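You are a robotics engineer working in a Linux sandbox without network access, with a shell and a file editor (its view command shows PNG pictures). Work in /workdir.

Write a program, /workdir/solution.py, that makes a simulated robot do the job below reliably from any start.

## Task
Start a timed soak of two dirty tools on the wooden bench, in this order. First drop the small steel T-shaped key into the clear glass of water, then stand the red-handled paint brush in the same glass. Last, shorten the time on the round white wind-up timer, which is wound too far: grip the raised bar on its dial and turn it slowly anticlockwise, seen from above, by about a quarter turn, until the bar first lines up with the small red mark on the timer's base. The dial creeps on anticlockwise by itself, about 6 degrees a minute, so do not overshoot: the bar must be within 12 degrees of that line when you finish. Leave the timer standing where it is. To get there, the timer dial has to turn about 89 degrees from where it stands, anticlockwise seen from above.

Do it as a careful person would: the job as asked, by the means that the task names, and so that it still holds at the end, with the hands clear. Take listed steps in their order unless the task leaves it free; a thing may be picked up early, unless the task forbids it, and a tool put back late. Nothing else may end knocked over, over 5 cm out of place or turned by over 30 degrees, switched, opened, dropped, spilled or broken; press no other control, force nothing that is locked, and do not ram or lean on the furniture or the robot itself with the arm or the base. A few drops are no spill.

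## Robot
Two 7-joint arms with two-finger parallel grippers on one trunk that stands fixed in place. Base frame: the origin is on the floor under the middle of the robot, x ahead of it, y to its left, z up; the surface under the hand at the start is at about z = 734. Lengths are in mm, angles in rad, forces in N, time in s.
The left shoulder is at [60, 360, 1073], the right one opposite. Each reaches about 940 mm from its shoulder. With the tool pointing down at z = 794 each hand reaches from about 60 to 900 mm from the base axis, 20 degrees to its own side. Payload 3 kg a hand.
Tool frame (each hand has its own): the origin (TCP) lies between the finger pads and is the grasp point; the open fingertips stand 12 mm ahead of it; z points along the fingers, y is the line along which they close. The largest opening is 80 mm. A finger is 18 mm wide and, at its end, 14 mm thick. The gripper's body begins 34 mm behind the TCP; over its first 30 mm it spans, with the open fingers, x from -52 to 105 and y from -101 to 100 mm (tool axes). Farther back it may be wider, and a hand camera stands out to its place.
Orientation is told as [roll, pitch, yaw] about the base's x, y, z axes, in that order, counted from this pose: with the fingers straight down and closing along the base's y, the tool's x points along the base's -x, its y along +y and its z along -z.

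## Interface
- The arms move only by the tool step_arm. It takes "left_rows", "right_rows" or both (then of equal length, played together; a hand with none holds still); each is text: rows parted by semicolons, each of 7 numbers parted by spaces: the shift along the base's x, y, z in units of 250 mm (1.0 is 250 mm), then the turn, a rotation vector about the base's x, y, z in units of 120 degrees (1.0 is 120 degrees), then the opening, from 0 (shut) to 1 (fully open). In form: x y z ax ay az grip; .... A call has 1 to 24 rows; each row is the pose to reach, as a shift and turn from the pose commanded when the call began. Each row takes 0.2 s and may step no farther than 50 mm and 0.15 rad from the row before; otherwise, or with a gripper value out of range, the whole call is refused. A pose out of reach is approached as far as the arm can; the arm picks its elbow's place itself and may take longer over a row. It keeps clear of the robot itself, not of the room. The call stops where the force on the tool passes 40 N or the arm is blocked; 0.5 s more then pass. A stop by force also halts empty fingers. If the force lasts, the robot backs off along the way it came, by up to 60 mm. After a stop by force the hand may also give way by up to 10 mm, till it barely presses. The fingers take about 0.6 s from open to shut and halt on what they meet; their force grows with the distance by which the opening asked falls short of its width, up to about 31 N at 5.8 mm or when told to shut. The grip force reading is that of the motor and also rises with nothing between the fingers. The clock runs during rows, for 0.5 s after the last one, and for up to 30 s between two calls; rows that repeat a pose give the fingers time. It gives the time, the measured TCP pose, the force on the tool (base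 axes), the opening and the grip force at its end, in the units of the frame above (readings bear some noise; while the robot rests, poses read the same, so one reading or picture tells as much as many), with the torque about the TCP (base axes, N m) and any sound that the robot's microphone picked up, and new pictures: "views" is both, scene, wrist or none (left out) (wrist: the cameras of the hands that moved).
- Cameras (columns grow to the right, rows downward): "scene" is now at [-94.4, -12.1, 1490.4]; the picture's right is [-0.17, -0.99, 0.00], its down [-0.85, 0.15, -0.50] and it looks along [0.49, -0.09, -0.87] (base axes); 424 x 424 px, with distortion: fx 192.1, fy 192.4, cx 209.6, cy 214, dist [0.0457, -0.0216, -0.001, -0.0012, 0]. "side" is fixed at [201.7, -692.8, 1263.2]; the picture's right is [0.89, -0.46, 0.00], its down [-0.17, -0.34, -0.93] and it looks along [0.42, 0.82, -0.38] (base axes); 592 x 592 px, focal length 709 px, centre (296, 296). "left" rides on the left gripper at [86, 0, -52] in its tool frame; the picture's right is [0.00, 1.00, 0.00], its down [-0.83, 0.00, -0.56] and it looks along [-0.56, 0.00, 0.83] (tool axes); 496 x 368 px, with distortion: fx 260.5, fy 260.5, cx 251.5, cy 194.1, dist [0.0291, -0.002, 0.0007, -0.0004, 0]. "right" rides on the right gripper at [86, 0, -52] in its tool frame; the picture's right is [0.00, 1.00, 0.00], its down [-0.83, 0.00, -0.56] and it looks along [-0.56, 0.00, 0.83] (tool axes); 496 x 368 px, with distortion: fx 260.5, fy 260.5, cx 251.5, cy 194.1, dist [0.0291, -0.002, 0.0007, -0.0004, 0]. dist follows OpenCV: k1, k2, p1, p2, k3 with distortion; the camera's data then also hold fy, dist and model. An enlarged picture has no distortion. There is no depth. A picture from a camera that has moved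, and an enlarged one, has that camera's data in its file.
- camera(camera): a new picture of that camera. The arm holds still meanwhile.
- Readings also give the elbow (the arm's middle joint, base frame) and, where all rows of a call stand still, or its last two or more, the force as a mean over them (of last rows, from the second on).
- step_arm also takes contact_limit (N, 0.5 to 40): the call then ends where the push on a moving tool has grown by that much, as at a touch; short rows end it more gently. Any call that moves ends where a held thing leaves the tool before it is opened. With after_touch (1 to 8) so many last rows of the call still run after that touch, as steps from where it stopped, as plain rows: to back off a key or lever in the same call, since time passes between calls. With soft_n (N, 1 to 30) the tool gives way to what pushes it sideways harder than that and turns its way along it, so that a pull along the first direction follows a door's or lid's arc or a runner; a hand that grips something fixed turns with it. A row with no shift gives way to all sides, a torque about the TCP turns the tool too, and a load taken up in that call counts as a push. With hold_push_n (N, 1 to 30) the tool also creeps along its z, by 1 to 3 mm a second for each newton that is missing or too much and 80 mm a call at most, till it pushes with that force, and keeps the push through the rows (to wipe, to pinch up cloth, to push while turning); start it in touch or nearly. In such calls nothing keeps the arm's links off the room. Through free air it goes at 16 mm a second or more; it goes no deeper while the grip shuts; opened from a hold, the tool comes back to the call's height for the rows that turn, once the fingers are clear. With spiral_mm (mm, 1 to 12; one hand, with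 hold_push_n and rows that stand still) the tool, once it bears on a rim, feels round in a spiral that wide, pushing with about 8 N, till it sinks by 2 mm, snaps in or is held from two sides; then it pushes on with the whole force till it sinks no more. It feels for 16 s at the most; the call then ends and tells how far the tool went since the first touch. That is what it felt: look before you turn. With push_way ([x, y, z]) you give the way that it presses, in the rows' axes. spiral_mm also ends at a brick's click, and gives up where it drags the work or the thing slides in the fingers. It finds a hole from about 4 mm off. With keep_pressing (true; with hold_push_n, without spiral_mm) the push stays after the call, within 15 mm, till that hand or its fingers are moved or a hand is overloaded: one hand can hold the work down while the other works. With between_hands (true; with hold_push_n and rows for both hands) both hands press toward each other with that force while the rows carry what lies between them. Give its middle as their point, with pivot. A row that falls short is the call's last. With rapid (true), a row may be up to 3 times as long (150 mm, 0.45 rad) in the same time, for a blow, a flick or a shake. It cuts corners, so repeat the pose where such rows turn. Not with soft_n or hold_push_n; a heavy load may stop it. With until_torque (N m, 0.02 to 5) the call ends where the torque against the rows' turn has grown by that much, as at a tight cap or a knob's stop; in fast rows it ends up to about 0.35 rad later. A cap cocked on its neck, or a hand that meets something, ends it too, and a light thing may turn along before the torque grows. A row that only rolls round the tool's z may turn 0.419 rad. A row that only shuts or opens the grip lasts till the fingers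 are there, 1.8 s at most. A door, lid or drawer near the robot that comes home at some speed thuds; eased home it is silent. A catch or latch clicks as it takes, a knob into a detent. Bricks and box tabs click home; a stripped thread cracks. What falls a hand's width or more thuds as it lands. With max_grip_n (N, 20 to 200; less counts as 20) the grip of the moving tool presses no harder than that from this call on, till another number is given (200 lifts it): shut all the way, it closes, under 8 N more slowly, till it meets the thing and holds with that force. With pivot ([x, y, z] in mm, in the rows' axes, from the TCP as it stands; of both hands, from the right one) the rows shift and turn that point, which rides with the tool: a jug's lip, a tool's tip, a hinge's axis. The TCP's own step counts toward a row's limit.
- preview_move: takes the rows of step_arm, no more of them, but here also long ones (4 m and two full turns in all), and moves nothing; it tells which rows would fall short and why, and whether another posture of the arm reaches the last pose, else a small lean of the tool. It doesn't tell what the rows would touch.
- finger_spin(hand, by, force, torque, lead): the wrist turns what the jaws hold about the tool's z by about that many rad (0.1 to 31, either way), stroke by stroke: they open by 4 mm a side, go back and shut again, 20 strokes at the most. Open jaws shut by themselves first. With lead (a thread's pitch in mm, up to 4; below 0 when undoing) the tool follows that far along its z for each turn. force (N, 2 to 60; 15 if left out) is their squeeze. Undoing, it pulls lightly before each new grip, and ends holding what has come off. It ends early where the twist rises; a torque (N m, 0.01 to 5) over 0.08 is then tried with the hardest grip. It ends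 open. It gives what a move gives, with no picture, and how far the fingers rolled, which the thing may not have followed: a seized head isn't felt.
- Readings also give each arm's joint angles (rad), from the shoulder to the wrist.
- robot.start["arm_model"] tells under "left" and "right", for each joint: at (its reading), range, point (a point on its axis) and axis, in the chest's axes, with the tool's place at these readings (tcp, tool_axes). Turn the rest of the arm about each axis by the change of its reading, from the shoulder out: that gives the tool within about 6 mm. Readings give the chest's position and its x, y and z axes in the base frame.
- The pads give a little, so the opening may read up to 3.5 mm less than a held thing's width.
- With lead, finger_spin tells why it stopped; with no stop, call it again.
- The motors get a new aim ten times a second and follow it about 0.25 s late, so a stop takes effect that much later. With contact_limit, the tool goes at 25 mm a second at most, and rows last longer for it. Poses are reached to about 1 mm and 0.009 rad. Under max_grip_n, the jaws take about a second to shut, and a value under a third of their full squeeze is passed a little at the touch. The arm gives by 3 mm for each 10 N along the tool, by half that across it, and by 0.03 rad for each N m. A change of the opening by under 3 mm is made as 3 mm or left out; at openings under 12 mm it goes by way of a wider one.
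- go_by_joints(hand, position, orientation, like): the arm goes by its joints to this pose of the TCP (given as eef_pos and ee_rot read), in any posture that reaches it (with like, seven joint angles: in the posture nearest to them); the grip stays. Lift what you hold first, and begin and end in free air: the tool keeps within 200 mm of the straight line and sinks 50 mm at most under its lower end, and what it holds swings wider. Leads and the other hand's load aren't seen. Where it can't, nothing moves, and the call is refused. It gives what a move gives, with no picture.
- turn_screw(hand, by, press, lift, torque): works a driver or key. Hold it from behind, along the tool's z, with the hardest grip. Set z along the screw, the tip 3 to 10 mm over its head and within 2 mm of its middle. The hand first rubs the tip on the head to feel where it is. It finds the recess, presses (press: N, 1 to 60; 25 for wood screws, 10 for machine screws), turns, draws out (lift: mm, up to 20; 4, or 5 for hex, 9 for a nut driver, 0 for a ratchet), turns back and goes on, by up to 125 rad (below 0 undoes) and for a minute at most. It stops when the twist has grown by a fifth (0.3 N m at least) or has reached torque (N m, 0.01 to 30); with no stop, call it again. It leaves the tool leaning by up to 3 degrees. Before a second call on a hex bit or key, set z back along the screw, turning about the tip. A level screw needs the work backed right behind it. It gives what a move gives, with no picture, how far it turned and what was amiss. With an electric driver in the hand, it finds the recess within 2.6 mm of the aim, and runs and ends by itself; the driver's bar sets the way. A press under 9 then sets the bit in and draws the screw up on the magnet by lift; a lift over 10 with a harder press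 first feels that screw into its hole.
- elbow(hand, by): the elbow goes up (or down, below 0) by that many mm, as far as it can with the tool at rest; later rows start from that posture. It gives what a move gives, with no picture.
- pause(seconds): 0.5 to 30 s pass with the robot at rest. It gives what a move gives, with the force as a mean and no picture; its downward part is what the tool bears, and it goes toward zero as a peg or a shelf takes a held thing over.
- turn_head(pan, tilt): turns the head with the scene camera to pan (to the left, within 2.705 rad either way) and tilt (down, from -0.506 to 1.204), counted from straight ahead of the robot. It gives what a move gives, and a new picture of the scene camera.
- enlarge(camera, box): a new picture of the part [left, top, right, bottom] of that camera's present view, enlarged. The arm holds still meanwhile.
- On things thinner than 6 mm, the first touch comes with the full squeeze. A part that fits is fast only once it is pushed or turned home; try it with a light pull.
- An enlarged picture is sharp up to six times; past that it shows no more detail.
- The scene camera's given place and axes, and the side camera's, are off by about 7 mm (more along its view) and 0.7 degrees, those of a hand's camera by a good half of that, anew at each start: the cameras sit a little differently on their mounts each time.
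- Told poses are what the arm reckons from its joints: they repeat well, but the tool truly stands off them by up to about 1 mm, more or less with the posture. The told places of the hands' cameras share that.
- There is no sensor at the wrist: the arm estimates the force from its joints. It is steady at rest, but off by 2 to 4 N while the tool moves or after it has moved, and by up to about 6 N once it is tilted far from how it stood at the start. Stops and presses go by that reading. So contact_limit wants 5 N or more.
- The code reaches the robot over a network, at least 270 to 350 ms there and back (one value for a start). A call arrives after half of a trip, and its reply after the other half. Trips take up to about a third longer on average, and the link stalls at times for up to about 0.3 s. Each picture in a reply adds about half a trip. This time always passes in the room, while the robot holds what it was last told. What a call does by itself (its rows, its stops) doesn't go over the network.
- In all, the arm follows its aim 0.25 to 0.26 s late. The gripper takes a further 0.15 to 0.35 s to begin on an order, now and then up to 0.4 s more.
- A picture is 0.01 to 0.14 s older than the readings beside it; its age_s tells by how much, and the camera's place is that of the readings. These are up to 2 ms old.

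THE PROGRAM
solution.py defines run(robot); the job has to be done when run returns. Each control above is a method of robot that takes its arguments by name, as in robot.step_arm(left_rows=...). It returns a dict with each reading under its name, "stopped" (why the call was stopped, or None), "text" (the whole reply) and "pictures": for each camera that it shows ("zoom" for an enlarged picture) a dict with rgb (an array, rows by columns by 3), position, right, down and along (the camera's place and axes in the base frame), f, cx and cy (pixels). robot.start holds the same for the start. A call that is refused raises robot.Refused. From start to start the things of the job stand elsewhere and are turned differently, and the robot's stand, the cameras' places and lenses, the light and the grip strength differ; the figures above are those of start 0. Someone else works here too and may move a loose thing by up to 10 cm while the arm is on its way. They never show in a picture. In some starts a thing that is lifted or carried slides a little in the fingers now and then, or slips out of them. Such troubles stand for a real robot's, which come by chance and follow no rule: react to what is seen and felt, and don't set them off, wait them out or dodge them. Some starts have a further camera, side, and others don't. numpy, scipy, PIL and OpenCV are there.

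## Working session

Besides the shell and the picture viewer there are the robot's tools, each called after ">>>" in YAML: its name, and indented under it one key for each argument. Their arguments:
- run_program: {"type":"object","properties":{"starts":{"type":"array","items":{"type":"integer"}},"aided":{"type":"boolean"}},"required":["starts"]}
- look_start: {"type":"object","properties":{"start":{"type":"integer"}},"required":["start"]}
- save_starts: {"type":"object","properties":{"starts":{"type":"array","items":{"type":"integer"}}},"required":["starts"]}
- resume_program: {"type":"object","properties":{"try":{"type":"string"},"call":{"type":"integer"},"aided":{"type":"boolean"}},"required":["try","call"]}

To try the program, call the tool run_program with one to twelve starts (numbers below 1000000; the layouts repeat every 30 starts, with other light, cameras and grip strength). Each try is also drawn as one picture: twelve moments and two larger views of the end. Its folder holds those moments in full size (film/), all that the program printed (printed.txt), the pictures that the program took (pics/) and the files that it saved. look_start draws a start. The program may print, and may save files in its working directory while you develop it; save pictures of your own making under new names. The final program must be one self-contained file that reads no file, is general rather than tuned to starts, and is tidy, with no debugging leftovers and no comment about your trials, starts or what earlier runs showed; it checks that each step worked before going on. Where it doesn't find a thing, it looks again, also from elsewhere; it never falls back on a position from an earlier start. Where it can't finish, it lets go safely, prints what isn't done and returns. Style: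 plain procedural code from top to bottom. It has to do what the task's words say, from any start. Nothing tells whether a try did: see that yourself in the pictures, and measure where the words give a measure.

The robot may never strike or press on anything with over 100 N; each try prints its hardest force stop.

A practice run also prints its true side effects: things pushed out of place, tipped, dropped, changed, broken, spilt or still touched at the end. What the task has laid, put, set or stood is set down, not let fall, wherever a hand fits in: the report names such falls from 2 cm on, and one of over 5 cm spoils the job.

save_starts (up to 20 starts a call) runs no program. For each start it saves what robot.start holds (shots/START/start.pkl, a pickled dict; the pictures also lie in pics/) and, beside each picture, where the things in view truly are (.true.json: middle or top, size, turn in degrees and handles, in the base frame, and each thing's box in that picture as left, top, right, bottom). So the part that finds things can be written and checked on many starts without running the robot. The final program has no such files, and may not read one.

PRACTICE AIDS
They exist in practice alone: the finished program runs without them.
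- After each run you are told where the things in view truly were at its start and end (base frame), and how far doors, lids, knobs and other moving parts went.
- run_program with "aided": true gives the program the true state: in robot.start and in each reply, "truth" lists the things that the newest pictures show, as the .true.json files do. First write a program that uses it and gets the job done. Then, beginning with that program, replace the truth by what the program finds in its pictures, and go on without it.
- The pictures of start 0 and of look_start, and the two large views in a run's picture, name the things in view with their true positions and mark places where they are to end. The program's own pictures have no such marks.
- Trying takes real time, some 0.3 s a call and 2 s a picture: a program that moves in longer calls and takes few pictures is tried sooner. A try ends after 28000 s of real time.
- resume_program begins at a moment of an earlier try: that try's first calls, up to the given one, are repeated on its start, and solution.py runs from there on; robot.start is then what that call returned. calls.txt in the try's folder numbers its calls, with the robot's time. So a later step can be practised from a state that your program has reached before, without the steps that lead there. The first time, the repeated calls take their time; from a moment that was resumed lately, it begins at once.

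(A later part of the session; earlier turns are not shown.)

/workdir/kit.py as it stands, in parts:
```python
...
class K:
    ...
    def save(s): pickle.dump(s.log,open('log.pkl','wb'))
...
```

```bash
cd /workdir && sed -n 960,1388p solution.py
```

```text
        set_grip(job, hand, opening)
        move(job, hand, raised(job, pose(job, hand)), step=20)
    job["grasp"] = None


# The key

def find_key_anywhere(job, views, grid):
    """The key on the bench, or else in the glass or on top of something low."""
    for height in (4.0, 16.0, 28.0):
        found = find_key(job, views, grid, height)
        if found is not None:
            return found
    return None


def key_outline(middle, axis):
    u, v = np.c_[combinations(range(-30, 24, 3), [-2.6, 2.6]), combinations([24, 30.5], np.linspace(-13, 13, 9))]
    return middle + u[:, None] * axis + v[:, None] * np.cross(UP, axis)


def drag_key(job, middle, axis):
    """Draws a key that lies too cramped for a grip to a freer place, under the tips of the shut fingers."""
    ways = 45 * heading(np.radians(np.arange(0, 360, 15)))
    swept = (key_outline(middle, axis) + np.linspace(0.4 * ways, ways, 5, axis=1)[:, :, None]).reshape(len(ways), -1, 3)
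    freedom = np.min([room_from_glass(job, swept), room_from_wall(job, swept) - 30,
                      (swept[..., :2] @ job["wall"][0]).min(1) - job["front"]], 0)
    way = ways[np.argmax(np.minimum(freedom, 80) + 4 * np.minimum(room_from_things(job, swept), 12))]
    yaw, pitch = np.radians(combinations(range(0, 360, 10), range(-45, 46, 9)))
    axes, shut = tool_axes(yaw, pitch), np.zeros(len(yaw))
    starts = middle + 22 * axis + 2 * UP - 12.5 * axes[..., 2] + 9 * np.sign(axes[:, 2:, 0]) * axes[..., 0]
    room = np.min([room_for_hand(job, starts + share * way, axes, shut) for share in (0, 0.5, 1)], 0)
    choices = {"start": starts, "place": starts + way, "axes": axes, "opening": shut}
    (hand, start, _, axes, _), _ = choose_grasp(job, choices, np.minimum(room, 10) - 7 * pitch ** 2, {})
    set_grip(job, hand, 0)
    move(job, hand, (np.r_[start[:2], pose(job, hand)[0][2]], axes))
    if touch_down(job, hand, start, axes):
        move(job, hand, (pose(job, hand)[0] + way, axes), step=4, hold_push_n=6, push_way=[0, 0, -1])
    move(job, hand, raised(job, pose(job, hand), 140), step=20)
    job["blocked"] = []


def take_key(job, middle, axis, check):
    """Picks up the key across its shank, or by an arm of its head where the hand fits better so.

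    Gives the hand and the key's middle and axis in tool axes, or None.
    """
    outline = key_outline(middle, axis)
    by_shank = grasp_choices(job, middle, axis, outline, lambda along: 3.0, alongs=[-8, -2, 4, 10],
                             skews=[*range(-40, 41, 10), *range(140, 221, 10)], pitches=range(-36, 37, 9), slacks=[3, 6])
    by_head = [grasp_choices(job, middle + 27 * axis, side * np.cross(UP, axis), outline, lambda along: 3.3, alongs=[-11],
                             skews=[*range(-20, 21, 10), *range(160, 201, 10)], pitches=range(-18, 19, 9), slacks=[4], lead=5.0)
               for side in (-1, 1)]
    choices = {name: np.concatenate([each[name] for each in (by_shank, *by_head)]) for name in by_shank}
    merits = ((1 + len(job["blocked"])) * np.minimum(choices["room"], 8) - 12 * choices["skew"] ** 2
              - 7 * choices["pitch"] ** 2 - np.interp(choices["along"], [-11, -8, 4, 10], [3.5, 1.2, 0, 0.6]))
    grasp, n = choose_grasp(job, choices, merits, {job["hand"]: 0.7})
    hand, _, place, axes, _ = grasp
    if check:
        seen = find_key(job, [look(job, hand)], make_grid(middle - 60, middle + 60, 1.0), middle[2] - job["z"])
        if seen is None or np.linalg.norm(seen[0] - middle) > 5 or seen[1] @ axis < 0.99:
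            return None
    if not pick_up(job, grasp, (1.2, 9.0), 140):
        return None
    swing = Rot.from_rotvec(choices["skew"][n] * UP).as_matrix()
    gripped = (choices["middle"][n] - place) @ axes * [1, 0, 1]
    return hand, gripped + swing @ (middle - choices["middle"][n]) @ axes, swing @ axis @ axes


def dropping_pose(job, hand, middle, axis):
    """A pose that holds the key aslant, with its lower end inside the rim, and lets the camera see the rim."""
    turn, pitch, roll = np.radians(combinations(range(-120, 121, 15), range(-45, 1, 5), np.arange(0, 36, 7) * round(axis[1])))
    yaw = swing_twist(hand, pose(job, hand)[1])[2] + turn
    axes = tool_axes(yaw, pitch, roll)
    places = np.r_[job["glass"], job["z"] + GLASS_HEIGHT + 4] - axes @ middle
    body = placed(body_points(), places, axes)
    room = np.min([room_from_glass(job, body), room_from_wall(job, body), room_from_things(job, body),
                   reach_to_spare(hand, places, axes)], 0)
    awkward = np.abs(turn) + 20 * (np.abs(SIDE[hand] * yaw + 1.4) > 2.7) + 30 * wrist_strain(hand, places, axes)
    best = np.argmax(np.minimum(room, 12) - 25 * np.abs(np.abs(axes[:, 2] @ axis) - 0.6) - awkward)
    return places[best], axes[best]


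def drop_key(job, hand, middle, axis):
    """Carries the key to the glass and lets it go once the rim is seen round it."""
    for _ in range(3):
        locate_glass(job, hand, 140)
        if not holds(job, hand):
            return
        place, axes = dropping_pose(job, hand, middle, axis)
        move(job, hand, raised(job, (place, axes), 140), step=20)
        move(job, hand, (place, axes), step=10, contact_limit=6)
        if holds(job, hand) and np.linalg.norm(pose(job, hand)[0] - place) < 4 and glass_in_place(job, look(job, hand)):
            set_grip(job, hand, 20)
        move(job, hand, raised(job, pose(job, hand), 150), step=20)
        if not holds(job, hand):
            return


def key_in_glass(job, hand):
    """Looks down into the glass for the key."""
    bottom = np.r_[job["glass"], job["z"] + 16]
    job["opening"][hand] = 80.0
    for turn in (0, 0.8):
        look_at(job, hand, bottom, turn, np.radians(5), 230, 150)
        view = look_closely(job, hand, bottom, 60)
        found = find_key(job, [view], make_grid(bottom - 50, bottom + 50, 1.0), 16.0)
        if found is not None and np.linalg.norm(found[0] - bottom) < 20:
            return True
    return False


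def soak_key(job):
    middle = None
    for attempt in range(10):
        middle, axis = search(job, find_key_anywhere, "key", middle)
        if np.linalg.norm(middle[:2] - job["glass"]) < 20:
            return
        map_obstacles(job, middle[:2], middle + np.arange(-30, 31)[:, None] * axis)
        if len(job["blocked"]) >= 3:
            drag_key(job, middle, axis)
            continue
        held = take_key(job, middle, axis, attempt == 0)
        if held is not None:
            drop_key(job, *held)
            put_back(job)
            if key_in_glass(job, held[0]):
                return
            middle = np.r_[(middle[:2] + job["glass"]) / 2, middle[2]]
    raise Unfinished("the key did not get into the glass")


# The brush

def brush_points(tip, axis, across):
    along, side = combinations(np.arange(0, BRUSH_LENGTH, 1.5), np.linspace(-1, 1, 21))
    return tip + along[:, None] * axis + (side * handle_half_width(along))[:, None] * across


def in_glass(job, brush, height):
    """Whether the bristles end in the glass, below that height over the bench, and the handle sticks out of it."""
    tip, axis, _ = brush
    end = tip + BRUSH_LENGTH * axis - np.r_[job["glass"], job["z"]]
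    return np.hypot(*end[:2]) < GLASS_RADIUS + 5 and end[2] < height and axis[2] < -0.7


def brush_in_place(job, view, brush):
    """Whether the view shows the handle where it was seen last."""
    seen = fit_brush(job, [view], [brush])
    if seen is None:
        return False
    before, now = [project(view, brush_points(*each)[10:1800:210]) for each in (brush, seen)]
    return np.abs(now - before).max() < 9


def take_brush(job, brush, attempt):
    """Picks up the brush near its tip, bristles away from the camera; gives the hand and the brush in tool axes, or None."""
    tip, axis, _ = brush
    map_obstacles(job, (tip + 50 * axis)[:2], brush_points(*brush))
    outline = brush_points(*brush).reshape(-1, 21, 3)[:60:2, [0, -1]].reshape(-1, 3)
    choices = grasp_choices(job, tip, axis, outline, handle_half_width, alongs=[24, 27, 30, 34, 40, 48, 56],
                            skews=range(-24, 25, 4), pitches=range(-20, 11, 5), slacks=[2, 4], lead=8.0)
    swings = Rot.from_rotvec(choices["skew"][:, None] * UP).as_matrix()
    swung = placed(brush_points(*brush)[::23] - tip - choices["along"][:, None, None] * axis, choices["middle"], swings)
    merits = ((1 + len(job["blocked"])) * np.minimum(choices["room"], 7)
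              + 0.15 * np.minimum(room_from_things(job, swung + 8 * UP), 5)
              + np.interp(choices["along"], [24, 30, 40, 56], [-2.5, -1, 0, 0.5])
              - 8 * choices["skew"] ** 2 - 5 * choices["pitch"] ** 2)
    on_timer_side = "left" if job["timer"][1] > job["glass"][1] + 100 else "right"
    grasp, n = choose_grasp(job, choices, merits, {on_timer_side: -6.0 if attempt in (4, 6) else 6.0})
    hand, _, place, axes, _ = grasp
    if attempt == 0 and not brush_in_place(job, look(job, hand), brush):
        return None
    if not pick_up(job, grasp, (6.0, 24.0), CARRY):
        return None
    direction = swings[n] @ axis @ axes
    gripped = (choices["middle"][n] - place) @ axes * [1, 0, 1]
    held = (gripped - choices["along"][n] * direction, direction, np.array([0.0, 1.0, 0.0]))
    job["load"] = brush_points(*held)[::50]
    return hand, held


def holding_pose(held, bristles, lean_to, lean):
    """The tool pose that puts the end of the bristles there, with the brush leaning that way by that much, flat side down."""
    tip, axis, across = held
    across = unit(across - (across @ axis) * axis)
    down, side = -UP * np.cos(lean) - heading(lean_to) * np.sin(lean), heading(lean_to - np.pi / 2)
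    axes = np.stack([down, side, np.cross(down, side)], -1) @ np.stack([axis, across, np.cross(axis, across)])
    return bristles - axes @ (tip + BRUSH_LENGTH * axis), axes


def way_in(job, held, lean_to):
    """The poses that take the bristles from over the rim to the bottom, with the brush leaning more and more."""
    stages = ((GLASS_HEIGHT + 35, 0, 15), (GLASS_HEIGHT + 15, 0, 15), (60, 6, 18), (32, 12, 23), (8, 14, 25))
    return [holding_pose(held, np.r_[job["glass"], job["z"] + up] - back * heading(lean_to), lean_to, np.radians(lean))
            for up, back, lean in stages]


def bring_over_glass(job, hand, held):
    """Turns the brush upright over the glass; gives the way it is to lean, clear of the timer and the wall, or None."""
    leans = -SIDE[hand] * np.radians(np.arange(105, 421, 15))
    tips = job["glass"] + 90 * heading(leans)[:, :2]
    awkward = np.abs(wrapped(leans + np.radians(118 * SIDE[hand])))
    merits = np.minimum(np.linalg.norm(tips - job["timer"], axis=1), 170) - 25 * awkward
    axes = pose(job, hand)[1]
    for lean_to, nearer in itertools.product(leans[np.argsort(-merits)], (0, 60, 130)):
        poses = way_in(job, held, lean_to)
        spot = off_wall(job, poses[0][0], 215)
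        spot += nearer * unit((shoulder(hand) - spot) * [1, 1, 0])
        route = [(spot, axes), (spot, poses[0][1]), poses[0]]
        room = min(room_from_wall(job, placed(np.vstack([body_points(), [0, 0, 20]]), *place)) for place in poses)
        if room > 30 and reach_to_spare(hand, spot, axes) > 10 and in_reach(job, hand, *route, poses[-1]):
            move(job, hand, *route, step=25, turn=0.1)
            return lean_to
    return None


def watch(job, hand, lean_to, attempt):
    """This hand's views of the brush over the glass from two sides; it stays at the last."""
    views = []
    job["opening"][hand] = 80.0
    for side in np.radians([170, 120, 145, 95, 65, 200]) + 0.12 * attempt:
        p, axes = viewpoint(np.r_[job["glass"], job["z"] + 150], lean_to - SIDE[hand] * side, np.radians(52), 345)
        if len(views) < 2 and room_from_wall(job, placed(body_points(), p, axes)) > 15 and in_reach(job, hand, (p, axes)):
            move(job, hand, (p, axes))
            views.append(look(job, hand))
    return views


def see_held_brush(job, hand, held, views):
    """How the brush sits in the hand now, in tool axes; None if it, or the glass under it, is not seen."""
    if not views or not holds(job, hand):
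        return None
    p, axes = pose(job, hand)
    turns = [axes @ Rot.from_rotvec([0, angle, 0]).as_matrix() for angle in (0, 0.3, -0.3, 0.7, 1.2)]
    seen = fit_brush(job, views, [(p + turn @ held[0], turn @ held[1], turn @ held[2]) for turn in turns])
    rim = np.r_[job["glass"], job["z"] + GLASS_HEIGHT]
    if seen is None or not glass_in_place(job, look_closely(job, views[-1]["hand"], rim, 60)):
        return None
    return (seen[0] - p) @ axes, seen[1] @ axes, held[2]


def lower_brush(job, hand, held, lean_to, attempt):
    """Lowers the brush into the glass while the other hand watches; tells whether it is seen standing on the bottom."""
    other = HANDS[hand == "right"]
    views = watch(job, other, lean_to, attempt)
    for _ in range(4):
        held = see_held_brush(job, hand, held, views)
        if held is None:
            return False
        poses, (p, axes) = way_in(job, held, lean_to), pose(job, hand)
        if np.linalg.norm((p + axes @ (held[0] + BRUSH_LENGTH * held[1]))[:2] - job["glass"]) > 22:
            move(job, hand, poses[0], step=15, turn=0.08)
            views = [look(job, other)]
            continue
        move(job, hand, *poses[:2], step=10, turn=0.05)
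        for _ in range(3):
            level = pose(job, hand)[0][2]
            move(job, hand, *[q for q in poses[2:] if q[0][2] < level - 1], step=8, contact_limit=6)
            p, axes = pose(job, hand)
            if not poses[-1][0][2] + 9 < p[2] < level - 3 or not holds(job, hand):
                break
        seen = see_held_brush(job, hand, held, [look(job, other)])
        if seen is not None and in_glass(job, (p + axes @ seen[0], axes @ seen[1], None), 30):
            return True
        move(job, hand, *[q for q in poses[::-1] if q[0][2] > p[2]], step=8)
        views = watch(job, other, lean_to, attempt) if holds(job, hand) else []
    return False


def stand_brush(job, hand, held):
    """Stands the brush in the glass and lets go; gives the brush as it is then seen, or None."""
    for attempt in range(3):
        if holds(job, hand):
            locate_glass(job, hand, CARRY)
        if not holds(job, hand):
            break
        lean_to = bring_over_glass(job, hand, held)
        if lean_to is None:
            break
        if holds(job, hand) and lower_brush(job, hand, held, lean_to, attempt):
            move(job, hand, (pose(job, hand)[0] + UP, pose(job, hand)[1]))
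            set_grip(job, hand, 50)
            p, axes = pose(job, hand)
            move(job, hand, (p - 45 * axes[:, 2], axes), raised(job, (p - 45 * axes[:, 2], axes), TRAVEL + 30), step=20)
            down = -(0.83 * UP + 0.56 * heading(lean_to))
            end = np.r_[job["glass"], job["z"] + 14] - 21 * heading(lean_to)
            expected = (end - BRUSH_LENGTH * down, down, heading(lean_to - np.pi / 2))
            return fit_brush(job, [look(job, each) for each in HANDS], [expected])
    return None


def soak_brush(job):
    left = None
    for attempt in range(8):
        brush = search(job, find_brush, "brush", left)
        left = brush[0] + 60 * brush[1]
        if not in_glass(job, brush, 50):
            held = take_brush(job, brush, attempt)
            brush = held and stand_brush(job, *held)
            put_back(job)
        if brush is not None and in_glass(job, brush, 50):
            job["handle"] = [(*brush[0] + along * brush[1] + 8 * UP, 20) for along in range(0, 100, 15)]
            return
    raise Unfinished("the brush did not get into the glass")


# The timer

def read_timer(job):
    """The directions of the bar and of the red mark."""
    for _ in range(3):
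        for turn, slant in ((0, 3), (1.5, 8)):
            point = np.r_[job["timer"], job["z"] + DIAL_TOP]
            job["opening"][job["hand"]] = 80.0
            look_at(job, job["hand"], point, turn, np.radians(slant), 290, TRAVEL)
            found = read_dial(job, look_closely(job, job["hand"], point, 52), job["timer"])
            if found is not None:
                job["timer"], bar, mark = found
                if mark is not None:
                    return bar, mark
        job["timer"] = search(job, find_timer, "timer", job["timer"])
    raise Unfinished("the timer's bar and mark could not be made out")


def turning_poses(job, bar, by):
    """The hand, its opening and the poses with which to turn the bar by that much, or by as much of it as there is room for.

    The bar is held by its sides; by its ends only where the hand does not fit otherwise, and for a short turn.
    """
    disc = (np.arange(DIAL_RADIUS + 1)[:, None, None] * heading(np.arange(0, 6.3, 0.05))).reshape(-1, 3)
    map_obstacles(job, job["timer"], np.r_[job["timer"], job["z"] + BAR_TOP] + disc)
    quarter, pitch, share = combinations(range(4), np.radians([0, -5, 5, -10, 10]), np.linspace(0, 1, 9))
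    turn = np.where(quarter % 2, np.clip(by, -0.8, 0.8), by) * share
    axes = tool_axes(bar + quarter * np.pi / 2 + turn, pitch)
    places = np.c_[np.tile(job["timer"], (len(axes), 1)), job["z"] + DIAL_TOP + tcp_height(pitch)]
    openings = np.where(quarter % 2, 52.0, 22.0)
    room = np.minimum.accumulate(room_for_hand(job, places, axes, openings).reshape(-1, 9), axis=1).ravel()
    merits = 1.5 * np.minimum(room, 8) + 16 * turn / by - 4 * (quarter % 2) - 60 * pitch ** 2 - 100 * (share == 0)
    spare = {hand: np.minimum.accumulate(reach_to_spare(hand, places, axes).reshape(-1, 9), axis=1).ravel() for hand in HANDS}
    poses = list(zip(places, axes))
    merits = {hand: merits + 0.7 * (hand == job["hand"]) for hand in HANDS}
    hand, n = best_reachable(job, merits, axes, spare, lambda n: [raised(job, poses[n - n % 9]), *poses[n - n % 9:n + 1]])
    return hand, openings[n], poses[n - n % 9], poses[n]


def turn_bar(job, bar, by, pressed):
    """Grips the bar and turns it slowly. Pressed on the bench, the timer's base stays put; else it turns along."""
    hand, opening, (place, axes), (_, turned) = turning_poses(job, bar, by)
    job["opening"][hand] = opening
    travel(job, hand, raised(job, (place, axes), 130))
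    move(job, hand, (np.r_[place[:2], pose(job, hand)[0][2]], axes))
    if touch_down(job, hand, place - UP, axes):
        move(job, hand, (np.r_[place[:2], pose(job, hand)[0][2] + (0.5 if pressed else 2.0)], axes))
        set_grip(job, hand, 0, max_grip_n=200)
        gripped = opening - 21 < width(job, hand) < opening - 9
        if gripped and pressed:
            move(job, hand, *[pose(job, hand)] * 6, hold_push_n=30, keep_pressing=True, soft_n=3)
            giving = {"soft_n": 3} if opening < 30 else {}
            move(job, hand, (pose(job, hand)[0], turned), turn=0.04, hold_push_n=30, keep_pressing=True, **giving)
            move(job, hand, *[pose(job, hand)] * 5, hold_push_n=3)
        elif gripped:
            move(job, hand, (pose(job, hand)[0], turned), turn=0.04)
        set_grip(job, hand, opening)
    move(job, hand, (pose(job, hand)[0] + 20 * UP, pose(job, hand)[1]), step=10)
    move(job, hand, raised(job, pose(job, hand)))


def set_timer(job):
    """Turns the bar to the mark; if the base has slipped round on the way, the timer is put straight again."""
    bar, mark = read_timer(job)
    straight, creep = mark, np.radians(1.5)
    for _ in range(7):
        short, askew = wrapped(mark - bar - np.pi / 4, np.pi) + np.pi / 4, wrapped(mark - straight)
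        if abs(short) > np.radians(7):
            turn_bar(job, bar + creep, short - creep - np.radians(3), True)
        elif abs(askew) > np.radians(15):
            turn_bar(job, bar + creep, -askew, False)
        else:
            return
        bar, mark = read_timer(job)
    raise Unfinished("the timer did not come to stand with its bar at the mark")


# The job

def look_round(job):
    """Finds the wall, calibrates the cameras, measures the bench and finds the glass and the timer."""
    views = [make_view(job, hand, job["reading"]["pictures"][hand]) for hand in HANDS]
    for pitch in (0.3, -0.3, None):
        if find_wall(job, views, 4.0):
            break
        if pitch is None:
            raise Unfinished("the bench was not found")
        for hand in HANDS:
            move(job, hand, (pose(job, hand)[0] + [-60, 0, 20], tool_axes(0.0, pitch)))
            views.append(look(job, hand))
    survey(job, FIRST_LOOK_Y)
    calibrate(job, job["views"])
    measure_bench(job)
    job["glass"] = search(job, find_glass, "glass")
    job["timer"] = search(job, find_timer, "timer")


def run(robot):
    job = {"robot": robot, "reading": robot.start, "z": BENCH_Z,
           "hand": "right",                               # the hand that worked last
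           "opening": dict.fromkeys(HANDS, 80.0),
           "posture": {hand: list(robot.start[hand + "_joint angles"]) for hand in HANDS},
           "mount": dict.fromkeys(HANDS, np.zeros(6)),    # how each hand's camera sits off its told place
           "gain": {}, "lens": {},
           "grasp": None,                                 # where the thing in the hand was taken from
           "load": np.zeros((0, 3)),                      # points on the thing in the hand, in tool axes
           "handle": []}                                  # columns under the handle of the brush in the glass
    steps = [(look_round, "look over the bench"), (soak_key, "drop the key into the glass"),
             (soak_brush, "stand the brush in the glass"), (set_timer, "turn the timer's bar to the red mark")]
    try:
        while steps:
            job["blocked"] = []
            steps[0][0](job)
            steps.pop(0)
    except (Unfinished, robot.Refused) as reason:
        print(f"Not done, as {reason}:", "; ".join(name for _, name in steps))
    put_back(job)
    for hand in HANDS:
        if holds(job, hand):
            set_grip(job, hand, min(width(job, hand) + 15, 80))
        if "wall" in job:
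            park(job, hand)
```

```bash
cd /workdir && cat > /tmp/brk.py <<'E'
import glob
for d in sorted(glob.glob('runs/059_*')):
    L=[l.split() for l in open(d+'/calls.txt')]
    t=[float(l[1]) for l in L]; n=[l[3] for l in L]
    dt=[t[0]]+[b-a for a,b in zip(t,t[1:])]
    k=n.index('enlarge')
    dial=[i for i in range(k,len(n)-1) if n[i]==n[i+1]=='camera'][-1]
    td=[i for i in range(1,len(n)) if n[i]==n[i-1]=='step_arm' and 4.9<=dt[i]<=7.3 and dt[i-1]<1.45]
    print(d,len(n),'time',t[-1],'key',sum(i<k for i in td),'brush',sum(k<i<dial for i in td),'dial',sum(i>dial for i in td), repr(open(d+'/printed.txt').read()))
E
python3 /tmp/brk.py
```

```text
runs/059_start3003 96 time 198.8 key 1 brush 1 dial 1 ''
runs/059_start3005 160 time 319.2 key 1 brush 4 dial 2 ''
runs/059_start3010 145 time 299.1 key 2 brush 1 dial 3 ''
runs/059_start3014 135 time 267.9 key 3 brush 1 dial 1 ''
runs/059_start3020 114 time 234.4 key 1 brush 1 dial 2 ''
runs/059_start3027 122 time 247.5 key 1 brush 1 dial 3 ''
runs/059_start3029 139 time 290.9 key 2 brush 1 dial 3 ''
runs/059_start3038 96 time 197.6 key 1 brush 1 dial 1 ''
runs/059_start3046 116 time 236.2 key 2 brush 1 dial 1 ''
runs/059_start3053 98 time 209.3 key 1 brush 1 dial 1 ''
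```

View /workdir/runs/059_start3005/film.png

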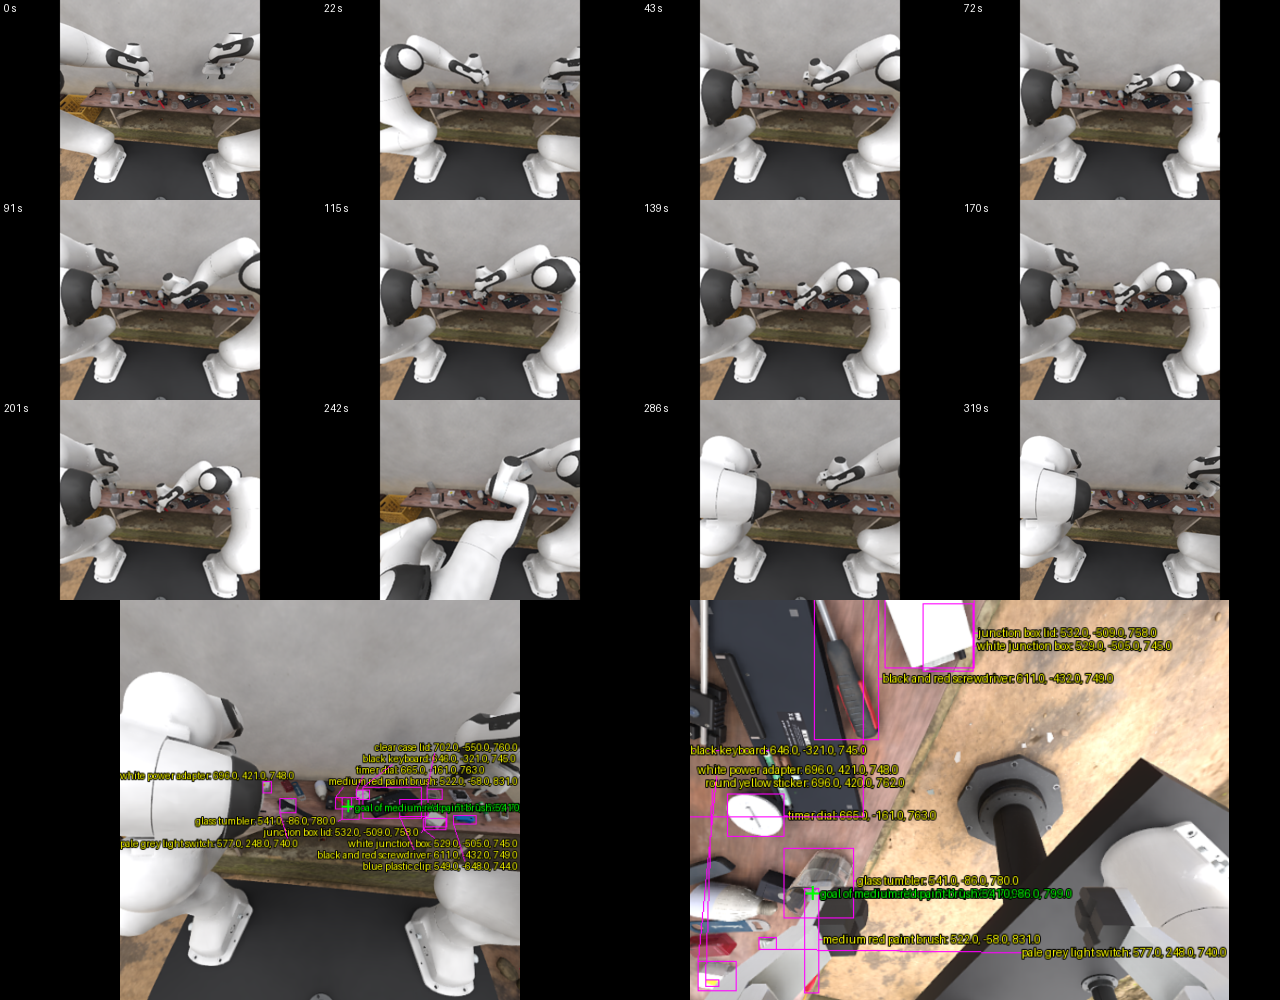

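```bash
cd /workdir && python3 - <<'E'
import glob
from PIL import Image, ImageDraw
ds=sorted(glob.glob('runs/059_*'))
M=Image.new('RGB',(4*460,3*345))
for i,d in enumerate(ds):
    im=Image.open(d+'/film.png').convert('RGB').crop((690,600,1230,1000)).resize((460,341))
    ImageDraw.Draw(im).text((380,5),d[-4:],fill=(0,255,255))
    M.paste(im,((i%4)*460,(i//4)*345))
M.save('view/ends059.png')
E
```

```text
(no output)
```

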